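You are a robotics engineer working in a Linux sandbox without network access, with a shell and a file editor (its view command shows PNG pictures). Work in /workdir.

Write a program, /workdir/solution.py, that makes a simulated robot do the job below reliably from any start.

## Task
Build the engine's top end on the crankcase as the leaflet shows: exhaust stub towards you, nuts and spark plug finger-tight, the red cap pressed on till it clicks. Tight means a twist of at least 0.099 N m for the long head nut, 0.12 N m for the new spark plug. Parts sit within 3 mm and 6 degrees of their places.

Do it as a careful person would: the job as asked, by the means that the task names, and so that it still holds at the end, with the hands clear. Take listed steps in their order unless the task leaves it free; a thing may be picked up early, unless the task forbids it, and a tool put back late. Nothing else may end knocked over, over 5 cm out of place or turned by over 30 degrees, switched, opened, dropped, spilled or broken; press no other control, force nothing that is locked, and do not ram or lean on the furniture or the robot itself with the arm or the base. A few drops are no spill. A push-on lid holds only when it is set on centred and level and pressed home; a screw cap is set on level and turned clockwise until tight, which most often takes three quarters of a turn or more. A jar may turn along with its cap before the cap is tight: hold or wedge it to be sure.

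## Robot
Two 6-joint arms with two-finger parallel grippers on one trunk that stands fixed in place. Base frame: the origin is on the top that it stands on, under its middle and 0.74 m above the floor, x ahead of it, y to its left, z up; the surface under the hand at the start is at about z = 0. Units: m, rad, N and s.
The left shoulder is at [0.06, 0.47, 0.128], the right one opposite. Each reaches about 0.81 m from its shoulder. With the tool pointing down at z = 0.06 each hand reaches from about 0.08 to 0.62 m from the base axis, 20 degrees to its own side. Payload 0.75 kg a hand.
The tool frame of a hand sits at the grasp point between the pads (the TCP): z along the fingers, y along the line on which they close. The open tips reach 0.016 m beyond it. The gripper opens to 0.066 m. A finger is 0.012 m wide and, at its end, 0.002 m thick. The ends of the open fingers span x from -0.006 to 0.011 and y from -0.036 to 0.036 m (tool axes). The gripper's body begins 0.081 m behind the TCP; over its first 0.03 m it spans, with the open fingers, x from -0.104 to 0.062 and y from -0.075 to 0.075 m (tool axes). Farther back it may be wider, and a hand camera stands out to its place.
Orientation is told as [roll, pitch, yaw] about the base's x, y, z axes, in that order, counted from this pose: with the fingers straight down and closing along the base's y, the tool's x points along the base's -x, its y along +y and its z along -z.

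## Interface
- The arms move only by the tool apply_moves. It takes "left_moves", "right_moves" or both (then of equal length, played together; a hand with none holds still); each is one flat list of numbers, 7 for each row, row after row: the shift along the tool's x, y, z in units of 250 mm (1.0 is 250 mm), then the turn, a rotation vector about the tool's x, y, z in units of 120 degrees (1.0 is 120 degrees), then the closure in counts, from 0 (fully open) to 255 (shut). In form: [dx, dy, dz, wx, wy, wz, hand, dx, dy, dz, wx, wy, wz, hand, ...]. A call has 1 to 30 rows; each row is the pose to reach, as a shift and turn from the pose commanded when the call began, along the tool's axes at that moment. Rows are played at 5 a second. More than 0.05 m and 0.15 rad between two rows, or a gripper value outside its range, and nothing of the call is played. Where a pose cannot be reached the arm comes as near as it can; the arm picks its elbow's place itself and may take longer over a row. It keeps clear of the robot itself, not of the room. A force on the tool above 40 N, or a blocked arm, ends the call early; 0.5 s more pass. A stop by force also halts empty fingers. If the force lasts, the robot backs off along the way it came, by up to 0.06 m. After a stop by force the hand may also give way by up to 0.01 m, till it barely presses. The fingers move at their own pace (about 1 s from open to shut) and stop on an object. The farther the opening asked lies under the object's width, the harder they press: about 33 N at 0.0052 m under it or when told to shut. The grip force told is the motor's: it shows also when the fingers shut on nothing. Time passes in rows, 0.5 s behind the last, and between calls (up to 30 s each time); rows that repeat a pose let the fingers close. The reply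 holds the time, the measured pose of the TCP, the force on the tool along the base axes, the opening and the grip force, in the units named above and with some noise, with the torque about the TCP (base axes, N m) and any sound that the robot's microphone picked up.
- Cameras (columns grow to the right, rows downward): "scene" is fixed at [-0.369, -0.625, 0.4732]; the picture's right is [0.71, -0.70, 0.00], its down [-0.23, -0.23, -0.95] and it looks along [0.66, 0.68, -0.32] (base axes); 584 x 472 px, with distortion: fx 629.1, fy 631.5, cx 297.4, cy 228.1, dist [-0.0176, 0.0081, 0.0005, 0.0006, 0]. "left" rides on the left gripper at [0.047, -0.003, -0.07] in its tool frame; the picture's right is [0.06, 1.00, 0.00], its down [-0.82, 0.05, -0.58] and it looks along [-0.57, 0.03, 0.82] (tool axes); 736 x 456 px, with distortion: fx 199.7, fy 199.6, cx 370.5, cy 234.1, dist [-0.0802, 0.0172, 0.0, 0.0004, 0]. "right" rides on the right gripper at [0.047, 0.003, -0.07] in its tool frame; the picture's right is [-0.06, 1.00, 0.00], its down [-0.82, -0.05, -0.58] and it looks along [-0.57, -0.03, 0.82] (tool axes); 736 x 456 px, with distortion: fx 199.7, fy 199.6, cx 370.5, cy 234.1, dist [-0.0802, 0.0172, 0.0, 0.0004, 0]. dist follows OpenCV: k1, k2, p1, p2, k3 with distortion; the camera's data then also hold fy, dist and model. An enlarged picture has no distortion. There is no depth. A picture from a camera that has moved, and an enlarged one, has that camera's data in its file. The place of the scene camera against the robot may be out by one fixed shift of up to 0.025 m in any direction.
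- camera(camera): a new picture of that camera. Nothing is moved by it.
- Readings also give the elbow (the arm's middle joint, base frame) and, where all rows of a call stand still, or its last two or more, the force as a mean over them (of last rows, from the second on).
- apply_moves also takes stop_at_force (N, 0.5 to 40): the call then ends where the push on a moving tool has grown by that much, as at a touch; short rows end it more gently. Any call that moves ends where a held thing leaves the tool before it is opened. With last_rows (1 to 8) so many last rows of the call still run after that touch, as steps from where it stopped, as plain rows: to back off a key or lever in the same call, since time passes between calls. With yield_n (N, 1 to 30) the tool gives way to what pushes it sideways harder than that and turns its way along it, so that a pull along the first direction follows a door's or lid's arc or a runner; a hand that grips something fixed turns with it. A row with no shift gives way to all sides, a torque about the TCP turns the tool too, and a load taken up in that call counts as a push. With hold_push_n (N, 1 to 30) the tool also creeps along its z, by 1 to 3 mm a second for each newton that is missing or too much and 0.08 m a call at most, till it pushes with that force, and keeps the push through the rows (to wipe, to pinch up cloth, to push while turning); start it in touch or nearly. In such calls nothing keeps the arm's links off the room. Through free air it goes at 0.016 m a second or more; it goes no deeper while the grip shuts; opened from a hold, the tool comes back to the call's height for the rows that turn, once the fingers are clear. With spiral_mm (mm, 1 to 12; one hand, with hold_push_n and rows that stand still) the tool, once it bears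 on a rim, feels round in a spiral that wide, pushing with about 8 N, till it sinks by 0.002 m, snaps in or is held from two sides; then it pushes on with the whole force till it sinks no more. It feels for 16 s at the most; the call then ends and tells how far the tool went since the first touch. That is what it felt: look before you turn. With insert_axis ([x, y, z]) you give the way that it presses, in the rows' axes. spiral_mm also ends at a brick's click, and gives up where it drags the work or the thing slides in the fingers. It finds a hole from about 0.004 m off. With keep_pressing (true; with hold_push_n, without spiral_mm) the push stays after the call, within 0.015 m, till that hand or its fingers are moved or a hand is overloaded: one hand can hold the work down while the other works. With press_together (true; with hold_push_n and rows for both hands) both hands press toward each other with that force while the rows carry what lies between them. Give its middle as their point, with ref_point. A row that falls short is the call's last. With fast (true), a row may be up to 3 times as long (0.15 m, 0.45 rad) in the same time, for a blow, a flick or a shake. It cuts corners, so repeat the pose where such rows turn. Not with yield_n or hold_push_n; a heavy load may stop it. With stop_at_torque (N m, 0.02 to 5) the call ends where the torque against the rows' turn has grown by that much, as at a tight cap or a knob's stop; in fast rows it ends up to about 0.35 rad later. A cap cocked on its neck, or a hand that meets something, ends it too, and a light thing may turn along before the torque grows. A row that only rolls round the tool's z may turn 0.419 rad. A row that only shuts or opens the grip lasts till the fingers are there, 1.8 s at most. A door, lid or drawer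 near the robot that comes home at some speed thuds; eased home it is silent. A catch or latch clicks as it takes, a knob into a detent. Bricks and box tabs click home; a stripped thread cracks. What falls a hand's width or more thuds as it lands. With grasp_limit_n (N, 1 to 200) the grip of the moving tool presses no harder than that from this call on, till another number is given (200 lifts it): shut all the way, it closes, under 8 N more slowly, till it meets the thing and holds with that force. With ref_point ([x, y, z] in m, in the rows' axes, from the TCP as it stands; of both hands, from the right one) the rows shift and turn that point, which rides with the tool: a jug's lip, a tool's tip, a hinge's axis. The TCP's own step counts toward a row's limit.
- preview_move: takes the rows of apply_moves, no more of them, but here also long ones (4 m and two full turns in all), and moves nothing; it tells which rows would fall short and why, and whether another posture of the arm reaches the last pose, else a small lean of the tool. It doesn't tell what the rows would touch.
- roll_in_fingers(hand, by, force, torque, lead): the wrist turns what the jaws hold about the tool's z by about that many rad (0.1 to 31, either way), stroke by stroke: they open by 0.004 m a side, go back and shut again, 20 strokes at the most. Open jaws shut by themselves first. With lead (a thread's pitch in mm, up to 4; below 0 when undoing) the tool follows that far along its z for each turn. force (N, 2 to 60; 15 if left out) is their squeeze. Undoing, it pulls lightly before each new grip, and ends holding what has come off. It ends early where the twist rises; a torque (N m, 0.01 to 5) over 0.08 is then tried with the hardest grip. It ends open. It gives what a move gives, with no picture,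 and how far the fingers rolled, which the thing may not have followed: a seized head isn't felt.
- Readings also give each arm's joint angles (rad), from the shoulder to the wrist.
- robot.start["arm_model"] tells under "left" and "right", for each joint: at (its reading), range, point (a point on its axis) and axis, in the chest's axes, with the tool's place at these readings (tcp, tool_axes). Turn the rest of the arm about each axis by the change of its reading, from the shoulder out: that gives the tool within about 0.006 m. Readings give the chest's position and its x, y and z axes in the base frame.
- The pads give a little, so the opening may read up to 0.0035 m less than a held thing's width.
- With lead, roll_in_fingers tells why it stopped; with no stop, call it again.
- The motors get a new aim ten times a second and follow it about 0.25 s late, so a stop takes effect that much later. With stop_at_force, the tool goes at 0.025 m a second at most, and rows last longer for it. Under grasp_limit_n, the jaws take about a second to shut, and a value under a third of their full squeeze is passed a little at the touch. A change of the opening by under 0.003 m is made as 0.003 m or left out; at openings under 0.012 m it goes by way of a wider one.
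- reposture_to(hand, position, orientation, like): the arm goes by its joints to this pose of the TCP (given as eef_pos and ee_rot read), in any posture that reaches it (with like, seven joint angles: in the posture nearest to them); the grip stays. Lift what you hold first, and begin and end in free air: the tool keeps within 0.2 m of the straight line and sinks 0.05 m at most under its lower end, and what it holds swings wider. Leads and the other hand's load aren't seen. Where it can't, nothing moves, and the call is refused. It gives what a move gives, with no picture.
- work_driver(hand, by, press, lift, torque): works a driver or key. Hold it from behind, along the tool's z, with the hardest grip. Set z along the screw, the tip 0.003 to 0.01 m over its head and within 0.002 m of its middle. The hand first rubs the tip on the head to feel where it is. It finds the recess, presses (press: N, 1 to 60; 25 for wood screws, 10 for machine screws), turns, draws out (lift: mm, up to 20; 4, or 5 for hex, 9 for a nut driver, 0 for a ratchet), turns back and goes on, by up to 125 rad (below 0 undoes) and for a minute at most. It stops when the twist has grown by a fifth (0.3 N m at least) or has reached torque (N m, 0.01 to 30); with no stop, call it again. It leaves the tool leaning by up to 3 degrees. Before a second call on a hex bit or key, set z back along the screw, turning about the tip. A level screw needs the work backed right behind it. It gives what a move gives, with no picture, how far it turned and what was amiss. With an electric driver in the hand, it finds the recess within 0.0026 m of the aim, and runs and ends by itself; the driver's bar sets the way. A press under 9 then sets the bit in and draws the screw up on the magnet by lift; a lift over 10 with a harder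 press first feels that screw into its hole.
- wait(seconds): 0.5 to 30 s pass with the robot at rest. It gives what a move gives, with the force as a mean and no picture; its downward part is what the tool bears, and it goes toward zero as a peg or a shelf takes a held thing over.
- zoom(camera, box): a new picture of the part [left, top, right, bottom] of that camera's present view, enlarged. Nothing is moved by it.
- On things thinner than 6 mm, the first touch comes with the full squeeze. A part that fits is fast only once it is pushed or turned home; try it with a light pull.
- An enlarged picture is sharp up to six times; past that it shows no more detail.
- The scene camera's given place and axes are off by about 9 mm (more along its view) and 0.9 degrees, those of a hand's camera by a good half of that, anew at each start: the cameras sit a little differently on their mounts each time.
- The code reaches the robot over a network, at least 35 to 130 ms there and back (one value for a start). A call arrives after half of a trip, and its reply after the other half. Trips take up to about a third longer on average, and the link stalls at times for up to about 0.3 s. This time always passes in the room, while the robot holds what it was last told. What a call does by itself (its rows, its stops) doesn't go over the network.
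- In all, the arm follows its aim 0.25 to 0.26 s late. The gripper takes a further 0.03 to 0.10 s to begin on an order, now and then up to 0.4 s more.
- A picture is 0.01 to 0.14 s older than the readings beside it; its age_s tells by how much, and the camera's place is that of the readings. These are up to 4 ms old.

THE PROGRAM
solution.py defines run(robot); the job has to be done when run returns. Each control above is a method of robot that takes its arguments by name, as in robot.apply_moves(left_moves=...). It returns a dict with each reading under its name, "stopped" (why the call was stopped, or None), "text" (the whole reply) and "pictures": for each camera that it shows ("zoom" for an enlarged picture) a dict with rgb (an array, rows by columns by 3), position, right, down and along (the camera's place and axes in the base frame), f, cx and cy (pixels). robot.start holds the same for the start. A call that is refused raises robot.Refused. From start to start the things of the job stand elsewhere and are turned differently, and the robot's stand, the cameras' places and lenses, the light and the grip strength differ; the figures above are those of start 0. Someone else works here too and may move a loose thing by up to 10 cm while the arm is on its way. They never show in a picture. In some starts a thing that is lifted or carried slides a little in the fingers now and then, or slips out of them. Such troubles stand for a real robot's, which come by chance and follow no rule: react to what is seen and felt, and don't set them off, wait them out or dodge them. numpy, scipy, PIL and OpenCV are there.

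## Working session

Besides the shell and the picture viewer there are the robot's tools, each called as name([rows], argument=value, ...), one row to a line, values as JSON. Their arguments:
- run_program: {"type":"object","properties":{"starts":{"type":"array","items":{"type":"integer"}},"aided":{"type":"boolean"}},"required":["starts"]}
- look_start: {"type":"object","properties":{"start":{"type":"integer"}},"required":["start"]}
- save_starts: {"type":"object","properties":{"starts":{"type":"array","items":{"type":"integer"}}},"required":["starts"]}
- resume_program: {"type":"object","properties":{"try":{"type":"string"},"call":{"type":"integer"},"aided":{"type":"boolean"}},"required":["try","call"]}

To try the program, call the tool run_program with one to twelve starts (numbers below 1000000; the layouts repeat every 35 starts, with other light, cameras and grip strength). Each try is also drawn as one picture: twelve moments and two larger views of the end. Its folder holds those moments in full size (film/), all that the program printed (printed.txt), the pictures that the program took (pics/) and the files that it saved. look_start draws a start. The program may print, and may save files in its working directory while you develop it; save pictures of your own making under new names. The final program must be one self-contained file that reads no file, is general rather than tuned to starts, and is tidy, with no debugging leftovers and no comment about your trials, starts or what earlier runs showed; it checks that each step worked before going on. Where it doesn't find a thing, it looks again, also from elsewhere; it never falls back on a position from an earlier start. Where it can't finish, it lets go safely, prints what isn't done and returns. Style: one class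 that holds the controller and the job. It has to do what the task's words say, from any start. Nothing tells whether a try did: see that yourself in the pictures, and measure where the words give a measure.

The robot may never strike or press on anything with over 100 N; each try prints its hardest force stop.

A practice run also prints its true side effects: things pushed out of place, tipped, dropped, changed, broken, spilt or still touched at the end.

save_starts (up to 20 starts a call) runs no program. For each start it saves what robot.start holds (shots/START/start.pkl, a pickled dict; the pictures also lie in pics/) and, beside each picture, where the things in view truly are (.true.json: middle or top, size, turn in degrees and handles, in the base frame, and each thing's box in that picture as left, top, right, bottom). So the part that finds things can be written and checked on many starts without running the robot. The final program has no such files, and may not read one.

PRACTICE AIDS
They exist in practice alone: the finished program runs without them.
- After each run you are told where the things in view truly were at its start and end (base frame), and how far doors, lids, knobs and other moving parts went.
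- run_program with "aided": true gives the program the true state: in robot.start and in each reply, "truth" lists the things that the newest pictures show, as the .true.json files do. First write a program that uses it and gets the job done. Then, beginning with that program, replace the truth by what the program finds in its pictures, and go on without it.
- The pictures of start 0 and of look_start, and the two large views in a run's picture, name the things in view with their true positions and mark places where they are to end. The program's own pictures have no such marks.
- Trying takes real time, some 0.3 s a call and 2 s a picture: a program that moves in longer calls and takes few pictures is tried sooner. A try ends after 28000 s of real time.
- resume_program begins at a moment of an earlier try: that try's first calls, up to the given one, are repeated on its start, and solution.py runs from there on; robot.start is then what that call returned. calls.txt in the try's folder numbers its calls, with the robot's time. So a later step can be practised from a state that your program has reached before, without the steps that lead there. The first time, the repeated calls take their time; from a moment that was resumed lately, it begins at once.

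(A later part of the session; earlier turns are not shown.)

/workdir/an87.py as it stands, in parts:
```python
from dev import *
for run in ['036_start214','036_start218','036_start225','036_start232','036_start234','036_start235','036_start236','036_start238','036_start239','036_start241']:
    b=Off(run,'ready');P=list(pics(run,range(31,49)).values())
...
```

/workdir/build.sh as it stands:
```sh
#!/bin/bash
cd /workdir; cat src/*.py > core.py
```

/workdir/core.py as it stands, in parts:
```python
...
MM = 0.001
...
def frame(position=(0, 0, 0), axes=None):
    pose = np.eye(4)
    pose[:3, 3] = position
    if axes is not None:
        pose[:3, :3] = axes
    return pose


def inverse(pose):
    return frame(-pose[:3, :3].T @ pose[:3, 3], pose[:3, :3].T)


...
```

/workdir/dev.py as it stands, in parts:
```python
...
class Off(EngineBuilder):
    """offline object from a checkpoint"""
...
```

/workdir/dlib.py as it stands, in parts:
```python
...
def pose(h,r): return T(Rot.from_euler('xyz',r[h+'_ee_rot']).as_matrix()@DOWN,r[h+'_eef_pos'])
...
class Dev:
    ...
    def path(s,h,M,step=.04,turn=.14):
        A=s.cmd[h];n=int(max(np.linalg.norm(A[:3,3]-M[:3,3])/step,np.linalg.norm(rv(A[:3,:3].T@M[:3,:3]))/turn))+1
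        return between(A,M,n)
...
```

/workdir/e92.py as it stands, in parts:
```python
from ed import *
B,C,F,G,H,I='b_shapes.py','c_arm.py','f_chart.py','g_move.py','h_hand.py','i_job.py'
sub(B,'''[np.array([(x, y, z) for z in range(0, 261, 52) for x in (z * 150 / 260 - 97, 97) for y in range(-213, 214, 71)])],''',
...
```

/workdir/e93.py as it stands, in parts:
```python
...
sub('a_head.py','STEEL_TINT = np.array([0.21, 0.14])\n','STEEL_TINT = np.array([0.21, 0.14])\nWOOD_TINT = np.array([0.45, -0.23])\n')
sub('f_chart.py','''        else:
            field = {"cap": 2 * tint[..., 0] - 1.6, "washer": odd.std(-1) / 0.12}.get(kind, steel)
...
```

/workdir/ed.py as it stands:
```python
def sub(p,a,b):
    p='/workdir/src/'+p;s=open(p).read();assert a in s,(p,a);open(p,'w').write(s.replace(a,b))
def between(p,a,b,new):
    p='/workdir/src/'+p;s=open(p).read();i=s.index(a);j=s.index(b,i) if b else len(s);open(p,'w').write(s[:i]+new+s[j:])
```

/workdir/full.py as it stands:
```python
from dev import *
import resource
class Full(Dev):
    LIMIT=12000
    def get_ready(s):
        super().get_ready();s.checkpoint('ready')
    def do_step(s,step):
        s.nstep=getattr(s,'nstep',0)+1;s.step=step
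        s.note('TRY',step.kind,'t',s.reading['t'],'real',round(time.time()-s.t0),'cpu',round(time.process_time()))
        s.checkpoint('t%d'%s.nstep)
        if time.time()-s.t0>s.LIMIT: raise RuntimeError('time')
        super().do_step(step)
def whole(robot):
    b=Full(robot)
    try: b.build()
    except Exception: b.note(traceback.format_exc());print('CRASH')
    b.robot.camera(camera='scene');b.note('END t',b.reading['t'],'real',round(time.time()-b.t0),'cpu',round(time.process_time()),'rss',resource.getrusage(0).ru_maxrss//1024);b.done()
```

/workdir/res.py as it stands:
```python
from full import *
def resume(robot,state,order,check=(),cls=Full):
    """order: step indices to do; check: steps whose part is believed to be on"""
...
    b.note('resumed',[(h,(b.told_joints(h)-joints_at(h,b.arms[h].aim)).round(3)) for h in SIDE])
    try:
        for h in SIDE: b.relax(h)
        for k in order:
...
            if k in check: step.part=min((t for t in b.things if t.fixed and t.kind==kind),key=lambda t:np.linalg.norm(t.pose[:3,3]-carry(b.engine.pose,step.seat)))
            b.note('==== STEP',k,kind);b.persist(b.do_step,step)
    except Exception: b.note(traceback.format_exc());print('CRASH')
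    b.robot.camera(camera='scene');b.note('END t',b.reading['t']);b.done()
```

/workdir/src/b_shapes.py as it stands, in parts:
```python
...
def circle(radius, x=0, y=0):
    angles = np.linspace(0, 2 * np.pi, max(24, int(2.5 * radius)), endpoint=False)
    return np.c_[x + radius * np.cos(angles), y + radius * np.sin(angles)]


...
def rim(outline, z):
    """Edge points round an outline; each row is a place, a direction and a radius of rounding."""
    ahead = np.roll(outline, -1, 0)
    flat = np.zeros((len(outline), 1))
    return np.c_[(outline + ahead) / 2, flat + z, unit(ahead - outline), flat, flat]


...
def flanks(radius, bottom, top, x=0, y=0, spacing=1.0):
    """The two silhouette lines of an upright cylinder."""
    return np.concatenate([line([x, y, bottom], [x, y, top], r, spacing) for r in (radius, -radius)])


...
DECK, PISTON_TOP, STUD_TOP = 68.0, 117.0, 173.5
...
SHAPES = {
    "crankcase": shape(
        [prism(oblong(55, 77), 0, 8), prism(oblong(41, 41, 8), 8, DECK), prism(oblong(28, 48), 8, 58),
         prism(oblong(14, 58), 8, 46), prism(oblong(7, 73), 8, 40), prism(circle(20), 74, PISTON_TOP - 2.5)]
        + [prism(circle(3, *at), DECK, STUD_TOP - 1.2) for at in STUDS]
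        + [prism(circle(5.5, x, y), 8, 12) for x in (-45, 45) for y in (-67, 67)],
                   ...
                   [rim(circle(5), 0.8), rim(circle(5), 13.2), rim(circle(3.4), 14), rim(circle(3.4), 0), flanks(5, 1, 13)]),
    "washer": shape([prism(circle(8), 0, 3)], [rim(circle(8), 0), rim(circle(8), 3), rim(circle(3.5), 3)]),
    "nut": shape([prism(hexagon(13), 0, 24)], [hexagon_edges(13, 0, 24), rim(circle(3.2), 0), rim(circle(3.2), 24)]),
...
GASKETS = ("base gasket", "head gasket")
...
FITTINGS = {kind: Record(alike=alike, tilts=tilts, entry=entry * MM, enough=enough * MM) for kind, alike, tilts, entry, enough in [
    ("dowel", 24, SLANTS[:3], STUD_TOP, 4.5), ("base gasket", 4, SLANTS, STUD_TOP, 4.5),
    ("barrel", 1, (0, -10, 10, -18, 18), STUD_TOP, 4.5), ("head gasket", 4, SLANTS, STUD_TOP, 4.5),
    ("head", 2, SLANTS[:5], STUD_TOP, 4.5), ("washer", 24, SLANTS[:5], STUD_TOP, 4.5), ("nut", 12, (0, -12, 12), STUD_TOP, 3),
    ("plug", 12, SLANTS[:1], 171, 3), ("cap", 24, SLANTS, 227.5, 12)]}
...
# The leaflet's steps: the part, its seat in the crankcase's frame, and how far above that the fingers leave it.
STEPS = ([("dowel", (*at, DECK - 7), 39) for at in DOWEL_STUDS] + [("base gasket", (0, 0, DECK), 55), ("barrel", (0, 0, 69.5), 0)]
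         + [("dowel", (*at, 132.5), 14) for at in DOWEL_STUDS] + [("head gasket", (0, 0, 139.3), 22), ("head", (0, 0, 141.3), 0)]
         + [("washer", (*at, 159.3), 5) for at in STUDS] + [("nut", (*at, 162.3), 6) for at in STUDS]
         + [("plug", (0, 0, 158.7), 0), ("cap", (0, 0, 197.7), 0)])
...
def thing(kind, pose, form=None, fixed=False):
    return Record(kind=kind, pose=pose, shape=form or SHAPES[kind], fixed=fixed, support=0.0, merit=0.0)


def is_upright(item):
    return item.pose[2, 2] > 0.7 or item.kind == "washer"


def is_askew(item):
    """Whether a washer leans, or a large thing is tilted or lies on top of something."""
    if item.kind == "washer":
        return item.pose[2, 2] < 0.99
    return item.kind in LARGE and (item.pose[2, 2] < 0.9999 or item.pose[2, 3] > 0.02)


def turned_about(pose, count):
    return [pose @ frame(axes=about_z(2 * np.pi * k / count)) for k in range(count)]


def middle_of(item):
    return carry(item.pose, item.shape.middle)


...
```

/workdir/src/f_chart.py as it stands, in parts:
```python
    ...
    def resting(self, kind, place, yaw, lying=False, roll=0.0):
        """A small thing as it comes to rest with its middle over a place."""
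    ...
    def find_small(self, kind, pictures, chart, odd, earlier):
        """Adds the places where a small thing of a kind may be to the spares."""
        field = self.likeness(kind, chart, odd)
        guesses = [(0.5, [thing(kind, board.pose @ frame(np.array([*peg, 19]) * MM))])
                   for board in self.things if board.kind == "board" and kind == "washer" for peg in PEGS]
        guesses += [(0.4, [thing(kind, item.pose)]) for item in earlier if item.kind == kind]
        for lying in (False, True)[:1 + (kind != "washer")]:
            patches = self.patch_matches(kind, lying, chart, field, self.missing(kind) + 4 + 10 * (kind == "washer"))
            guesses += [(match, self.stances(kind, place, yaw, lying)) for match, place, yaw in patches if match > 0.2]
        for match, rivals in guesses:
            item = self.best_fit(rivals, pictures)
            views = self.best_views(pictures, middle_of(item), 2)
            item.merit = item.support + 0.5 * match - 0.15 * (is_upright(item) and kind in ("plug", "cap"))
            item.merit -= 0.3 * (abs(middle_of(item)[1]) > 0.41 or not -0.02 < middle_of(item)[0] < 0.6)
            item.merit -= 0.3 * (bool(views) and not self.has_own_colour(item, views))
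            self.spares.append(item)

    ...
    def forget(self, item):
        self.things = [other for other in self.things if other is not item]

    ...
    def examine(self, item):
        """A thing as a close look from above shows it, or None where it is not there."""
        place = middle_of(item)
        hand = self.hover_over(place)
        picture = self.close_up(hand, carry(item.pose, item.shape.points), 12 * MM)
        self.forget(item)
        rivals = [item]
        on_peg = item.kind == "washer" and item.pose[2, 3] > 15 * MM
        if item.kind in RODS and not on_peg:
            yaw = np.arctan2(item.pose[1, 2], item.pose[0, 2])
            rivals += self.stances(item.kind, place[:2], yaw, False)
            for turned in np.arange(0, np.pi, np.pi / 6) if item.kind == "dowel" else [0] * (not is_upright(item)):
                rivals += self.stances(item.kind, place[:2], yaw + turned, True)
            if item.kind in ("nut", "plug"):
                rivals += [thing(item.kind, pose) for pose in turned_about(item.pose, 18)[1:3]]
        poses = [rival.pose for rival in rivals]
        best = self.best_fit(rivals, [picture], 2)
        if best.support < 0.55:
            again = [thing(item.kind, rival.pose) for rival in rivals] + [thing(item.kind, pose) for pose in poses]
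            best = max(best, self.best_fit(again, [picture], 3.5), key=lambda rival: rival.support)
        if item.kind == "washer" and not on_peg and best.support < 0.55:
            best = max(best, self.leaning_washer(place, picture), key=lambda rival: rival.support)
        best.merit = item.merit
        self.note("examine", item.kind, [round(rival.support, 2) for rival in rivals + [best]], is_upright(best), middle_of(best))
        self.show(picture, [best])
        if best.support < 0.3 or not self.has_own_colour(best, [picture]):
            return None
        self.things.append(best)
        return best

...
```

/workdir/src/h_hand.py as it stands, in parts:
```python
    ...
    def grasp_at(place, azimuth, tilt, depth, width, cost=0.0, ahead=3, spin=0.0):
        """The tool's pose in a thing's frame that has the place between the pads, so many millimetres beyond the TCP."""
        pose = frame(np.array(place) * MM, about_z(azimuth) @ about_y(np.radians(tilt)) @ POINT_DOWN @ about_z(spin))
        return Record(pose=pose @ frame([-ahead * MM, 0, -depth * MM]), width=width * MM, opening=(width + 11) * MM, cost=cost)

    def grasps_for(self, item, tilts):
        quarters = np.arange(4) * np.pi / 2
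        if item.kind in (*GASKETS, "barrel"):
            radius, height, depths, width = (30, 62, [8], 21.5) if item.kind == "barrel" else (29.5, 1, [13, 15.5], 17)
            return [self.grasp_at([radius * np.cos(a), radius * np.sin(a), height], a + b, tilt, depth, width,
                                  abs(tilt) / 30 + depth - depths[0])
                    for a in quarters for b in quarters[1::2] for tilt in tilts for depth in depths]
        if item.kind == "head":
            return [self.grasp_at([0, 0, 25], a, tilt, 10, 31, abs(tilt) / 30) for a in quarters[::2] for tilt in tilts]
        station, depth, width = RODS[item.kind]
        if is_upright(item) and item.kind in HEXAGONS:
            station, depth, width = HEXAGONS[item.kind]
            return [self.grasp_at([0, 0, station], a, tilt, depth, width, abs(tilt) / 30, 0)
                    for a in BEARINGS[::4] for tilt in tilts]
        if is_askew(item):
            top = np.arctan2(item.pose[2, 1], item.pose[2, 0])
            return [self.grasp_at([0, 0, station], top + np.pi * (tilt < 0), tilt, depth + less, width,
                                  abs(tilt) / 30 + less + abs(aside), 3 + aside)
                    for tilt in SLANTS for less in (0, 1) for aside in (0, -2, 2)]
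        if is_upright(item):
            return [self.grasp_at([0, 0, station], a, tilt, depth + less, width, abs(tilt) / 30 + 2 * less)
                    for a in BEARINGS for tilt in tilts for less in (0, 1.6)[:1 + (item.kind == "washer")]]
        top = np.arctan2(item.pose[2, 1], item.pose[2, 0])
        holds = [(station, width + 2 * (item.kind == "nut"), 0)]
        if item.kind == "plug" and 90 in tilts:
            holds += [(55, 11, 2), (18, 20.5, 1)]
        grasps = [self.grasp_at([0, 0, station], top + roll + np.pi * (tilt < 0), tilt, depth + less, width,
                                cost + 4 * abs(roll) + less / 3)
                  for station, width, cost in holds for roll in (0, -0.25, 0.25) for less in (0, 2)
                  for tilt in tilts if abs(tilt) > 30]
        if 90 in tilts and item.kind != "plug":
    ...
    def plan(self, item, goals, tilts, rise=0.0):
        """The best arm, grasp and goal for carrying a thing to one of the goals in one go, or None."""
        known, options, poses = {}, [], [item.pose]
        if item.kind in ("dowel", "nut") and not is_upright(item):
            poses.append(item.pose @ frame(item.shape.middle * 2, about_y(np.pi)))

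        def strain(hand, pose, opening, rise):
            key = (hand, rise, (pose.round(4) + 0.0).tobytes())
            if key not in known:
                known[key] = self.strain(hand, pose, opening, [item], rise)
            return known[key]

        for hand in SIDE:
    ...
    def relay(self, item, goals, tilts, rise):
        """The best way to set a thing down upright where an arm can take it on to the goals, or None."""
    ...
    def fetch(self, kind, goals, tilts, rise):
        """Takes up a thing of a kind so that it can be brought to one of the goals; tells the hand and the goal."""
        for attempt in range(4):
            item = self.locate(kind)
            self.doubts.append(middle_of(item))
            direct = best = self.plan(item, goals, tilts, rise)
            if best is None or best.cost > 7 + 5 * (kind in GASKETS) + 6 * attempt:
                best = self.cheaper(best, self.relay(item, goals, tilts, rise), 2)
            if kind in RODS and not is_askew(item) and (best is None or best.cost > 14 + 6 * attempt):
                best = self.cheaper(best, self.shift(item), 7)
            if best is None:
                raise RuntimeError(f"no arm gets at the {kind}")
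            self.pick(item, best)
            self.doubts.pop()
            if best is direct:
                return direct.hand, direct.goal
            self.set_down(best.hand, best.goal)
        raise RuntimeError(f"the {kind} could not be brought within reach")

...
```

```bash
cd /workdir && cat > e94.py <<'E'
from ed import *
B,F,H='b_shapes.py','f_chart.py','h_hand.py'
sub(H,'''            radius, height, depths, width = (30, 62, [8], 21.5) if item.kind == "barrel" else (29.5, 1, [13, 15.5], 17)
            return [self.grasp_at([radius * np.cos(a), radius * np.sin(a), height], a + b, tilt, depth, width,
                                  abs(tilt) / 30 + depth - depths[0])
                    for a in quarters for b in quarters[1::2] for tilt in tilts for depth in depths]
''','''            radius, height, width = (30, 62, 21.5) if item.kind == "barrel" else (29.5, 1, 17)
            depths = {8: 0} if item.kind == "barrel" else {9.5: 0, 13: 2.5, 15.5: 4}
            return [self.grasp_at([radius * np.cos(a), radius * np.sin(a), height], a + b, tilt, depth, width, abs(tilt) / 30 + cost)
                    for a in quarters for b in quarters[1::2] for tilt in tilts for depth, cost in depths.items()]
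''')
sub(H,'''            return [self.grasp_at([0, 0, station], a, tilt, depth + less, width, abs(tilt) / 30 + 2 * less)
                    for a in BEARINGS for tilt in tilts for less in (0, 1.6)[:1 + (item.kind == "washer")]]
''','''            depths = {depth - 3.5: 0, depth: 2, depth + 1.6: 4.5} if item.kind == "washer" else {depth: 0}
            return [self.grasp_at([0, 0, station], a, tilt, depth, width, abs(tilt) / 30 + cost)
                    for a in BEARINGS for tilt in tilts for depth, cost in depths.items()]
''')
sub(H,'''best.cost > 7 + 5 * (kind in GASKETS) + 6 * attempt:''','''best.cost > 7 + 7 * (kind in GASKETS) + 2 * (kind == "washer") + 6 * attempt:''')
sub(H,'''        if item.kind in ("dowel", "nut") and not is_upright(item):
''','''        if item.kind in ("dowel", "nut", "washer") and item.pose[2, 2] < 0.3:
''')
sub(B,'("base gasket", (0, 0, DECK), 55)','("base gasket", (0, 0, DECK), 59)')
sub(B,'("washer", (*at, 159.3), 5)','("washer", (*at, 159.3), 7.5)')
sub(B,'[rim(circle(8), 0), rim(circle(8), 3), rim(circle(3.5), 3)]','[rim(circle(8), 0), rim(circle(8), 3), rim(circle(3.5), 3), flanks(8, 0, 3)]')
sub(B,'"""Whether a washer leans, or a large','"""Whether a washer leans or stands on edge, or a large')
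sub(F,'for lying in (False, True)[:1 + (kind != "washer")]:','for lying in (False, True):')
sub(F,'if item.kind == "dowel" else [0] * (not is_upright(item)):','if item.kind in ("dowel", "washer") else [0] * (not is_upright(item)):')
E
PYTHONPATH=. python e94.py && ./build.sh && cat > an91.py <<'E'
from dev import *
for run,cases in (('036_start235',[(-48,17,8),(-15,-20,158.3),(13,63,8),(36,13,171.3),(-10,-25,158.3)]),('036_start241',[(-48,17,8),(-15,-20,158.3),(13,63,8),(36,13,171.3),(-10,-25,158.3)])):
    b=Off(run,'t10');b.note=lambda *a:0
    for t in b.things: t.shape=SHAPES.get(t.kind,t.shape)
    ws=[t for t in b.things if t.kind=='washer'];f=FITTINGS['washer']
    def rep(w,k):
        _,seat,clear=STEPS[k];h=(seat[2]+clear)*MM;goals=turned_about(b.engine.pose@frame([seat[0]*MM,seat[1]*MM,h]),24);t=time.time()
        o=b.plan(w,goals,f.tilts,f.entry+3*MM-h);r=None
        if o is None or o.cost>9: r=b.relay(w,goals,f.tilts,f.entry+3*MM-h)
        D=lambda o:o and (o.hand,round(o.cost,1),'depth',round((inverse(o.grasp.pose)@[0,0,.0015,1])[2]*1e3,1),'tilt',round(np.degrees(np.arccos(-o.grasp.pose[2,2]))))
        return D(o),D(r),round(time.time()-t,1)
    for k,w in enumerate(ws): print(run,'peg',k,*rep(w,8+k))
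    for c in cases:
        w=thing('washer',b.engine.pose@frame(np.array(c)*MM));b.things.append(w);print(run,c,*rep(w,8));b.forget(w)
    for yaw in (0,.8,1.6,2.4):
        w=b.resting('washer',[.428,.102] if '235' in run else [.15,.1],yaw,True,np.pi/2);b.things.append(w);print(run,'edge',yaw,middle_of(w).round(3),*rep(w,8));b.forget(w)
E
python an91.py
```

```text
036_start235 peg 0 ('left', 5.1, 'depth', 10.0, 'tilt', 35) None 0.9
036_start235 peg 1 ('left', 2.9, 'depth', 10.0, 'tilt', 0) None 1.2
036_start235 peg 2 ('left', 3.7, 'depth', 10.0, 'tilt', 15) None 1.0
036_start235 peg 3 ('left', 9.4, 'depth', 15.1, 'tilt', 0) ('right', 18.3, 'depth', 15.1, 'tilt', 0) 34.4
036_start235 (-48, 17, 8) None None 20.5
036_start235 (-15, -20, 158.3) ('left', 30.0, 'depth', 15.1, 'tilt', 15) ('left', 49.6, 'depth', 15.1, 'tilt', 15) 27.3
036_start235 (13, 63, 8) None None 16.5
036_start235 (36, 13, 171.3) ('left', 7.2, 'depth', 13.5, 'tilt', 0) None 0.8
036_start235 (-10, -25, 158.3) ('left', 28.6, 'depth', 15.1, 'tilt', 15) ('left', 38.5, 'depth', 15.1, 'tilt', 0) 26.6
036_start235 edge 0 [0.428 0.102 0.008] None None 0.9
036_start235 edge 0.8 [0.428 0.102 0.008] ('left', 7.5, 'depth', 13.5, 'tilt', 55) None 0.4
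036_start235 edge 1.6 [0.428 0.102 0.008] ('left', 4.5, 'depth', 13.5, 'tilt', 55) None 0.2
036_start235 edge 2.4 [0.428 0.102 0.008] ('left', 5.9, 'depth', 13.5, 'tilt', 55) None 0.1
036_start241 peg 0 ('right', 3.2, 'depth', 10.0, 'tilt', 0) None 0.8
036_start241 peg 1 ('right', 2.7, 'depth', 10.0, 'tilt', 0) None 0.6
036_start241 peg 2 ('right', 3.9, 'depth', 10.0, 'tilt', 15) None 0.8
036_start241 peg 3 ('right', 2.5, 'depth', 10.0, 'tilt', 0) None 0.7
036_start241 (-48, 17, 8) None None 23.5
036_start241 (-15, -20, 158.3) ('right', 31.3, 'depth', 15.1, 'tilt', 15) ('right', 50.7, 'depth', 15.1, 'tilt', 15) 23.1
036_start241 (13, 63, 8) None None 19.9
036_start241 (36, 13, 171.3) ('right', 8.4, 'depth', 13.5, 'tilt', 15) None 0.7
036_start241 (-10, -25, 158.3) ('left', 29.4, 'depth', 15.1, 'tilt', 15) ('right', 40.1, 'depth', 15.1, 'tilt', 0) 29.1
036_start241 edge 0 [0.15  0.1   0.008] ('left', 4.4, 'depth', 13.5, 'tilt', 55) None 0.2
036_start241 edge 0.8 [0.15  0.1   0.008] ('left', 4.2, 'depth', 13.5, 'tilt', 35) None 0.3
036_start241 edge 1.6 [0.15  0.1   0.008] ('left', 4.4, 'depth', 13.5, 'tilt', 55) None 0.2
036_start241 edge 2.4 [0.15  0.1   0.008] ('left', 4.4, 'depth', 13.5, 'tilt', 55) None 0.3
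```

```bash
cd /workdir; tail -1 runs/038_start235/calls.txt runs/039_start238/calls.txt runs/040_start241/calls.txt 2>&1 | head -3; for r in 038_start235 039_start238 040_start241; do tail -n 1 runs/$r/calls.txt; done; python - <<'E'
from dev import *
b=Off('036_start235','t10');print([(t.kind,(t.pose[:3,3]*1e3).round(1).tolist(),round(t.merit,2)) for t in b.things if t.kind in('washer','board','crankcase')])
E
cat > solution.py <<'E'
import sys, os, re
sys.path.insert(0, '/workdir')
from res import resume
def run(robot):
    S = int(re.findall(r'start(\d+)', os.getcwd())[-1])
    resume(robot, '/workdir/runs/036_start%d/state_t10.pkl' % S, {235: (8, 9), 238: (8, 9, 10), 241: (8, 9)}[S])
E
```

```text
tail: option used in invalid context -- 1
643 959.0 s camera
649 950.2 s camera
658 909.2 s camera
[('crankcase', [245.0, 116.6, 0.0], 0.0), ('board', [287.7, -80.9, 0.0], 0.0), ('washer', [257.5, -146.7, 19.0], 1.09), ('washer', [256.1, -15.4, 17.4], 0.93), ('washer', [257.5, -102.8, 19.1], 0.81), ('washer', [255.1, -61.7, 9.2], 0.6)]
```

```bash
cd /workdir && ls && cat solution.py && wc -l src/*.py && ls runs | tail -30
```

```text
__pycache__
agg.py
an1.py
an10.py
an11.py
an12.py
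an13.py
an14.py
an15.py
an16.py
an17.py
an18.py
an19.py
an2.py
an20.py
an21.py
an22.py
an23.py
an24.py
an25.py
an26.py
an27.py
an28.py
an29.py
an3.py
an30.py
an31.py
an32.py
an33.py
an34.py
an35.py
an36.py
an37.py
an38.py
an4.py
an40.py
an41.py
an42.py
an43.py
an44.py
an45.py
an46.py
an47.py
an48.py
an49.py
an5.py
an50.py
an51.py
an52.py
an53.py
an54.py
an55.py
an56.py
an57.py
an58.py
an59.py
an6.py
an60.py
an61.py
an62.py
an63.py
an64.py
an65.py
an66.py
an7.py
an70.py
an71.py
an72.py
an73.py
an74.py
an75.py
an76.py
an77.py
an78.py
an79.py
an8.py
an80.py
an81.py
an82.py
an83.py
an84.py
an85.py
an86.py
an87.py
an88.py
an89.py
an9.py
an90.py
an91.py
ba.py
backup
build.sh
cal.py
core.py
dev.py
dlib.py
drop.py
e1.py
e10.py
e11.py
e12.py
e13.py
e2.py
e3.py
e4.py
e5.py
e6.py
e7.py
e8.py
e9.py
e90.py
e91.py
e92.py
e93.py
e94.py
ed.py
exp.py
fin.py
final.py
full.py
judge.py
lay.py
lg.sh
mont.py
ms.py
off.py
pics
rep.py
res.py
runs
sfm.py
sh.py
shots
solution.py
src
start0
strip.py
t0.py
tr.py
v
import sys, os, re
sys.path.insert(0, '/workdir')
from res import resume
def run(robot):
    S = int(re.findall(r'start(\d+)', os.getcwd())[-1])
    resume(robot, '/workdir/runs/036_start%d/state_t10.pkl' % S, {235: (8, 9), 238: (8, 9, 10), 241: (8, 9)}[S])
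   156 src/a_head.py
   250 src/b_shapes.py
   165 src/c_arm.py
   153 src/d_calib.py
    81 src/e_sight.py
   515 src/f_chart.py
   245 src/g_move.py
   358 src/h_hand.py
   444 src/i_job.py
  2367 total
035_start181
035_start184
035_start186
035_start187
035_start189
035_start192
035_start193
036_start214
036_start218
036_start225
036_start232
036_start234
036_start235
036_start236
036_start238
036_start239
036_start241
037_start290
037_start293
037_start296
037_start299
037_start300
037_start301
037_start303
037_start307
037_start312
037_start313
038_start235
039_start238
040_start241
```

```bash
cd /workdir && cat res.py full.py build.sh && cat src/a_head.py
```

```text
from full import *
def resume(robot,state,order,check=(),cls=Full):
    """order: step indices to do; check: steps whose part is believed to be on"""
    b=cls(robot,state);b.troubles=(RuntimeError,ValueError,cv2.error,robot.Refused);b.wall=[carry(t.pose,t.shape.points)[:,0].max()-.02 for t in b.things if t.kind=='leaflet'][0]
    b.note('resumed',[(h,(b.told_joints(h)-joints_at(h,b.arms[h].aim)).round(3)) for h in SIDE])
    try:
        for h in SIDE: b.relax(h)
        for k in order:
            kind,seat,clear=STEPS[k];step=Record(kind=kind,seat=np.array(seat)*MM,clear=clear*MM,part=None,nudges=0,torque=0.,done=False)
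            if k in check: step.part=min((t for t in b.things if t.fixed and t.kind==kind),key=lambda t:np.linalg.norm(t.pose[:3,3]-carry(b.engine.pose,step.seat)))
            b.note('==== STEP',k,kind);b.persist(b.do_step,step)
    except Exception: b.note(traceback.format_exc());print('CRASH')
    b.robot.camera(camera='scene');b.note('END t',b.reading['t']);b.done()
from dev import *
import resource
class Full(Dev):
    LIMIT=12000
    def get_ready(s):
        super().get_ready();s.checkpoint('ready')
    def do_step(s,step):
        s.nstep=getattr(s,'nstep',0)+1;s.step=step
        s.note('TRY',step.kind,'t',s.reading['t'],'real',round(time.time()-s.t0),'cpu',round(time.process_time()))
        s.checkpoint('t%d'%s.nstep)
        if time.time()-s.t0>s.LIMIT: raise RuntimeError('time')
        super().do_step(step)
def whole(robot):
    b=Full(robot)
    try: b.build()
    except Exception: b.note(traceback.format_exc());print('CRASH')
    b.robot.camera(camera='scene');b.note('END t',b.reading['t'],'real',round(time.time()-b.t0),'cpu',round(time.process_time()),'rss',resource.getrusage(0).ru_maxrss//1024);b.done()
#!/bin/bash
cd /workdir; cat src/*.py > core.py
"""Builds the top end of a two-stroke engine on its crankcase with two arms."""
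from types import SimpleNamespace as Record

import cv2
import numpy as np
import scipy.sparse.linalg
from scipy import sparse
from scipy.spatial.transform import Rotation

MM = 0.001
UP = np.array([0.0, 0.0, 1.0])
POINT_DOWN = np.diag([-1.0, 1.0, -1.0])
SIDE = {"left": 1.0, "right": -1.0}
BENCH_AREA = (-0.06, 0.68, -0.50, 0.60)
STEEL_TINT = np.array([0.21, 0.14])
WOOD_TINT = np.array([0.45, -0.23])
OTHER = {"left": "right", "right": "left"}

# The arm: link lengths, joint ranges and the slack that friction leaves in each joint.
UPPER_ARM = np.array([0.06, 0.0, 0.3])
FOREARM = 0.3
HAND = 0.2
JOINT_LOW = np.array([-3.0, -1.75, 0.42, -2.95, 0.2, -2.97])
JOINT_HIGH = np.array([3.0, 1.18, 3.0, 2.95, 2.16, 2.97])
JOINT_BAND = np.array([[-4, -2, -15, -4.5, -7, -5], [3.5, 10, 7, 3.5, 6, 6]]) * MM
JOINT_BAND_BY_OUTREACH = np.array([[0, -0.092, 0, 0, 0, 0], [0, -0.035, 0, 0, 0, 0]])
JOINT_STIFFNESS = np.array([130, 263, 350, 68, 250, 20])
EASY_ELBOW = 0.85
STROKE = 2.8
WRIST_FRICTION = 0.08
FULL_OPENING = 0.066
TRAVEL_GAP = 0.012
FREE_AIR = 0.014
TRAVEL_FLOOR = 0.07
BRUSH = 0.002
# How far an arm may differ from its drawing: joint offsets, camera mount, sag, shift and tilt of its base.
ERROR_SPREAD = np.array([0.03] * 6 + [0.006] * 3 + [0.009] * 3 + [0.004] * 3 + [0.002] * 3 + [0.006] * 2)


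def unit(v):
    v = np.asarray(v, float)
    return v / np.maximum(np.linalg.norm(v, axis=-1, keepdims=True), 1e-12)


def turn(vector):
    return cv2.Rodrigues(np.asarray(vector, float))[0]


def turn_of(matrix):
    return Rotation.from_matrix(matrix).as_rotvec()


def about_y(angle):
    c, s = np.cos(angle), np.sin(angle)
    return np.array([[c, 0, s], [0, 1.0, 0], [-s, 0, c]])


def about_z(angle):
    c, s = np.cos(angle), np.sin(angle)
    return np.array([[c, -s, 0], [s, c, 0], [0, 0, 1.0]])


def frame(position=(0, 0, 0), axes=None):
    pose = np.eye(4)
    pose[:3, 3] = position
    if axes is not None:
        pose[:3, :3] = axes
    return pose


def inverse(pose):
    return frame(-pose[:3, :3].T @ pose[:3, 3], pose[:3, :3].T)


def carry(pose, points):
    """Points given in the frame `pose`, told in the frame that `pose` is given in."""
    return np.asarray(points) @ pose[:3, :3].T + pose[:3, 3]


def nudged(pose, step):
    """The pose shifted by step[:3] and turned about its own origin by step[3:], in outer axes."""
    return frame(pose[:3, 3] + step[:3], turn(step[3:]) @ pose[:3, :3])


def shifted(pose, shift):
    return frame(pose[:3, 3] + shift, pose[:3, :3])


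def levelled(pose):
    return frame(pose[:3, 3], about_z(np.arctan2(pose[1, 0], pose[0, 0])))


def step_between(start, end):
    return np.r_[end[:3, 3] - start[:3, 3], turn_of(end[:3, :3] @ start[:3, :3].T)]


def freedom(shifts, turns, axes=np.eye(3)):
    """How far a pose may be off, as columns of steps: millimetres along the axes, degrees about them."""
    return np.kron(np.eye(2), axes) * np.r_[np.array(shifts) * MM, np.radians(turns)]


def shoulder_of(hand):
    return np.array([0.06, 0.47 * SIDE[hand], 0.128])


def linkage(hand, q):
    """The tool's pose, the elbow and the wrist at the joint angles q."""
    upper = about_z(q[0]) @ about_y(q[1])
    elbow = shoulder_of(hand) + upper @ UPPER_ARM
    fore = upper @ about_y(q[2])
    wrist = elbow + fore[:, 2] * FOREARM
    axes = fore @ about_z(q[3]) @ about_y(q[4]) @ about_z(q[5])
    return frame(wrist + axes[:, 2] * HAND, axes), elbow, wrist


def tool_at(hand, q):
    return linkage(hand, q)[0]


def joints_at(hand, pose):
    """Joint angles for a tool pose, elbow up; beyond reach, the arm is stretched towards it."""
    w = pose[:3, 3] - pose[:3, 2] * HAND - shoulder_of(hand)
    upper, crook = np.linalg.norm(UPPER_ARM), np.arctan2(UPPER_ARM[0], UPPER_ARM[2])
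    bend = np.arccos(np.clip((w @ w - upper ** 2 - FOREARM ** 2) / (2 * upper * FOREARM), -1, 1))
    heading = np.arctan2(w[1], w[0])
    lean = (np.arctan2(np.hypot(w[0], w[1]), w[2]) - crook
            - np.arctan2(FOREARM * np.sin(bend), upper + FOREARM * np.cos(bend)))
    rest = (about_z(heading) @ about_y(lean + bend + crook)).T @ pose[:3, :3]
    return np.array([heading, lean, bend + crook, np.arctan2(rest[1, 2], rest[0, 2]),
                     np.arccos(np.clip(rest[2, 2], -1, 1)), np.arctan2(rest[2, 1], -rest[2, 0])])


def project(picture, points):
    """Pixels at which points of the base frame show in a picture."""
    local = (points - picture.pose[:3, 3]) @ picture.pose[:3, :3]
    depth = np.maximum(local[..., 2], 1e-3)
    u, v = local[..., 0] / depth, local[..., 1] / depth
    if picture.dist is not None:
        k1, k2, p1, p2, _ = picture.dist
        r2 = np.minimum(u * u + v * v, 1e3)
        radial = 1 + k1 * r2 + k2 * r2 * r2
        u, v = (u * radial + 2 * p1 * u * v + p2 * (r2 + 2 * u * u),
                v * radial + p1 * (r2 + 2 * v * v) + 2 * p2 * u * v)
    return np.stack([u * picture.fx + picture.cx, v * picture.fy + picture.cy], -1)


def sample(image, pixels, border=cv2.BORDER_CONSTANT):
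    pixels = np.clip(pixels, -1e4, 1e4).astype(np.float32)
    return cv2.remap(image, pixels[..., 0], pixels[..., 1], cv2.INTER_LINEAR, borderMode=border)


def peak_offset(before, peak, after):
    """Where between three samples a parabola through them peaks."""
    return 0.5 * (before - after) / np.minimum(before - 2 * peak + after, -1e-9)
```

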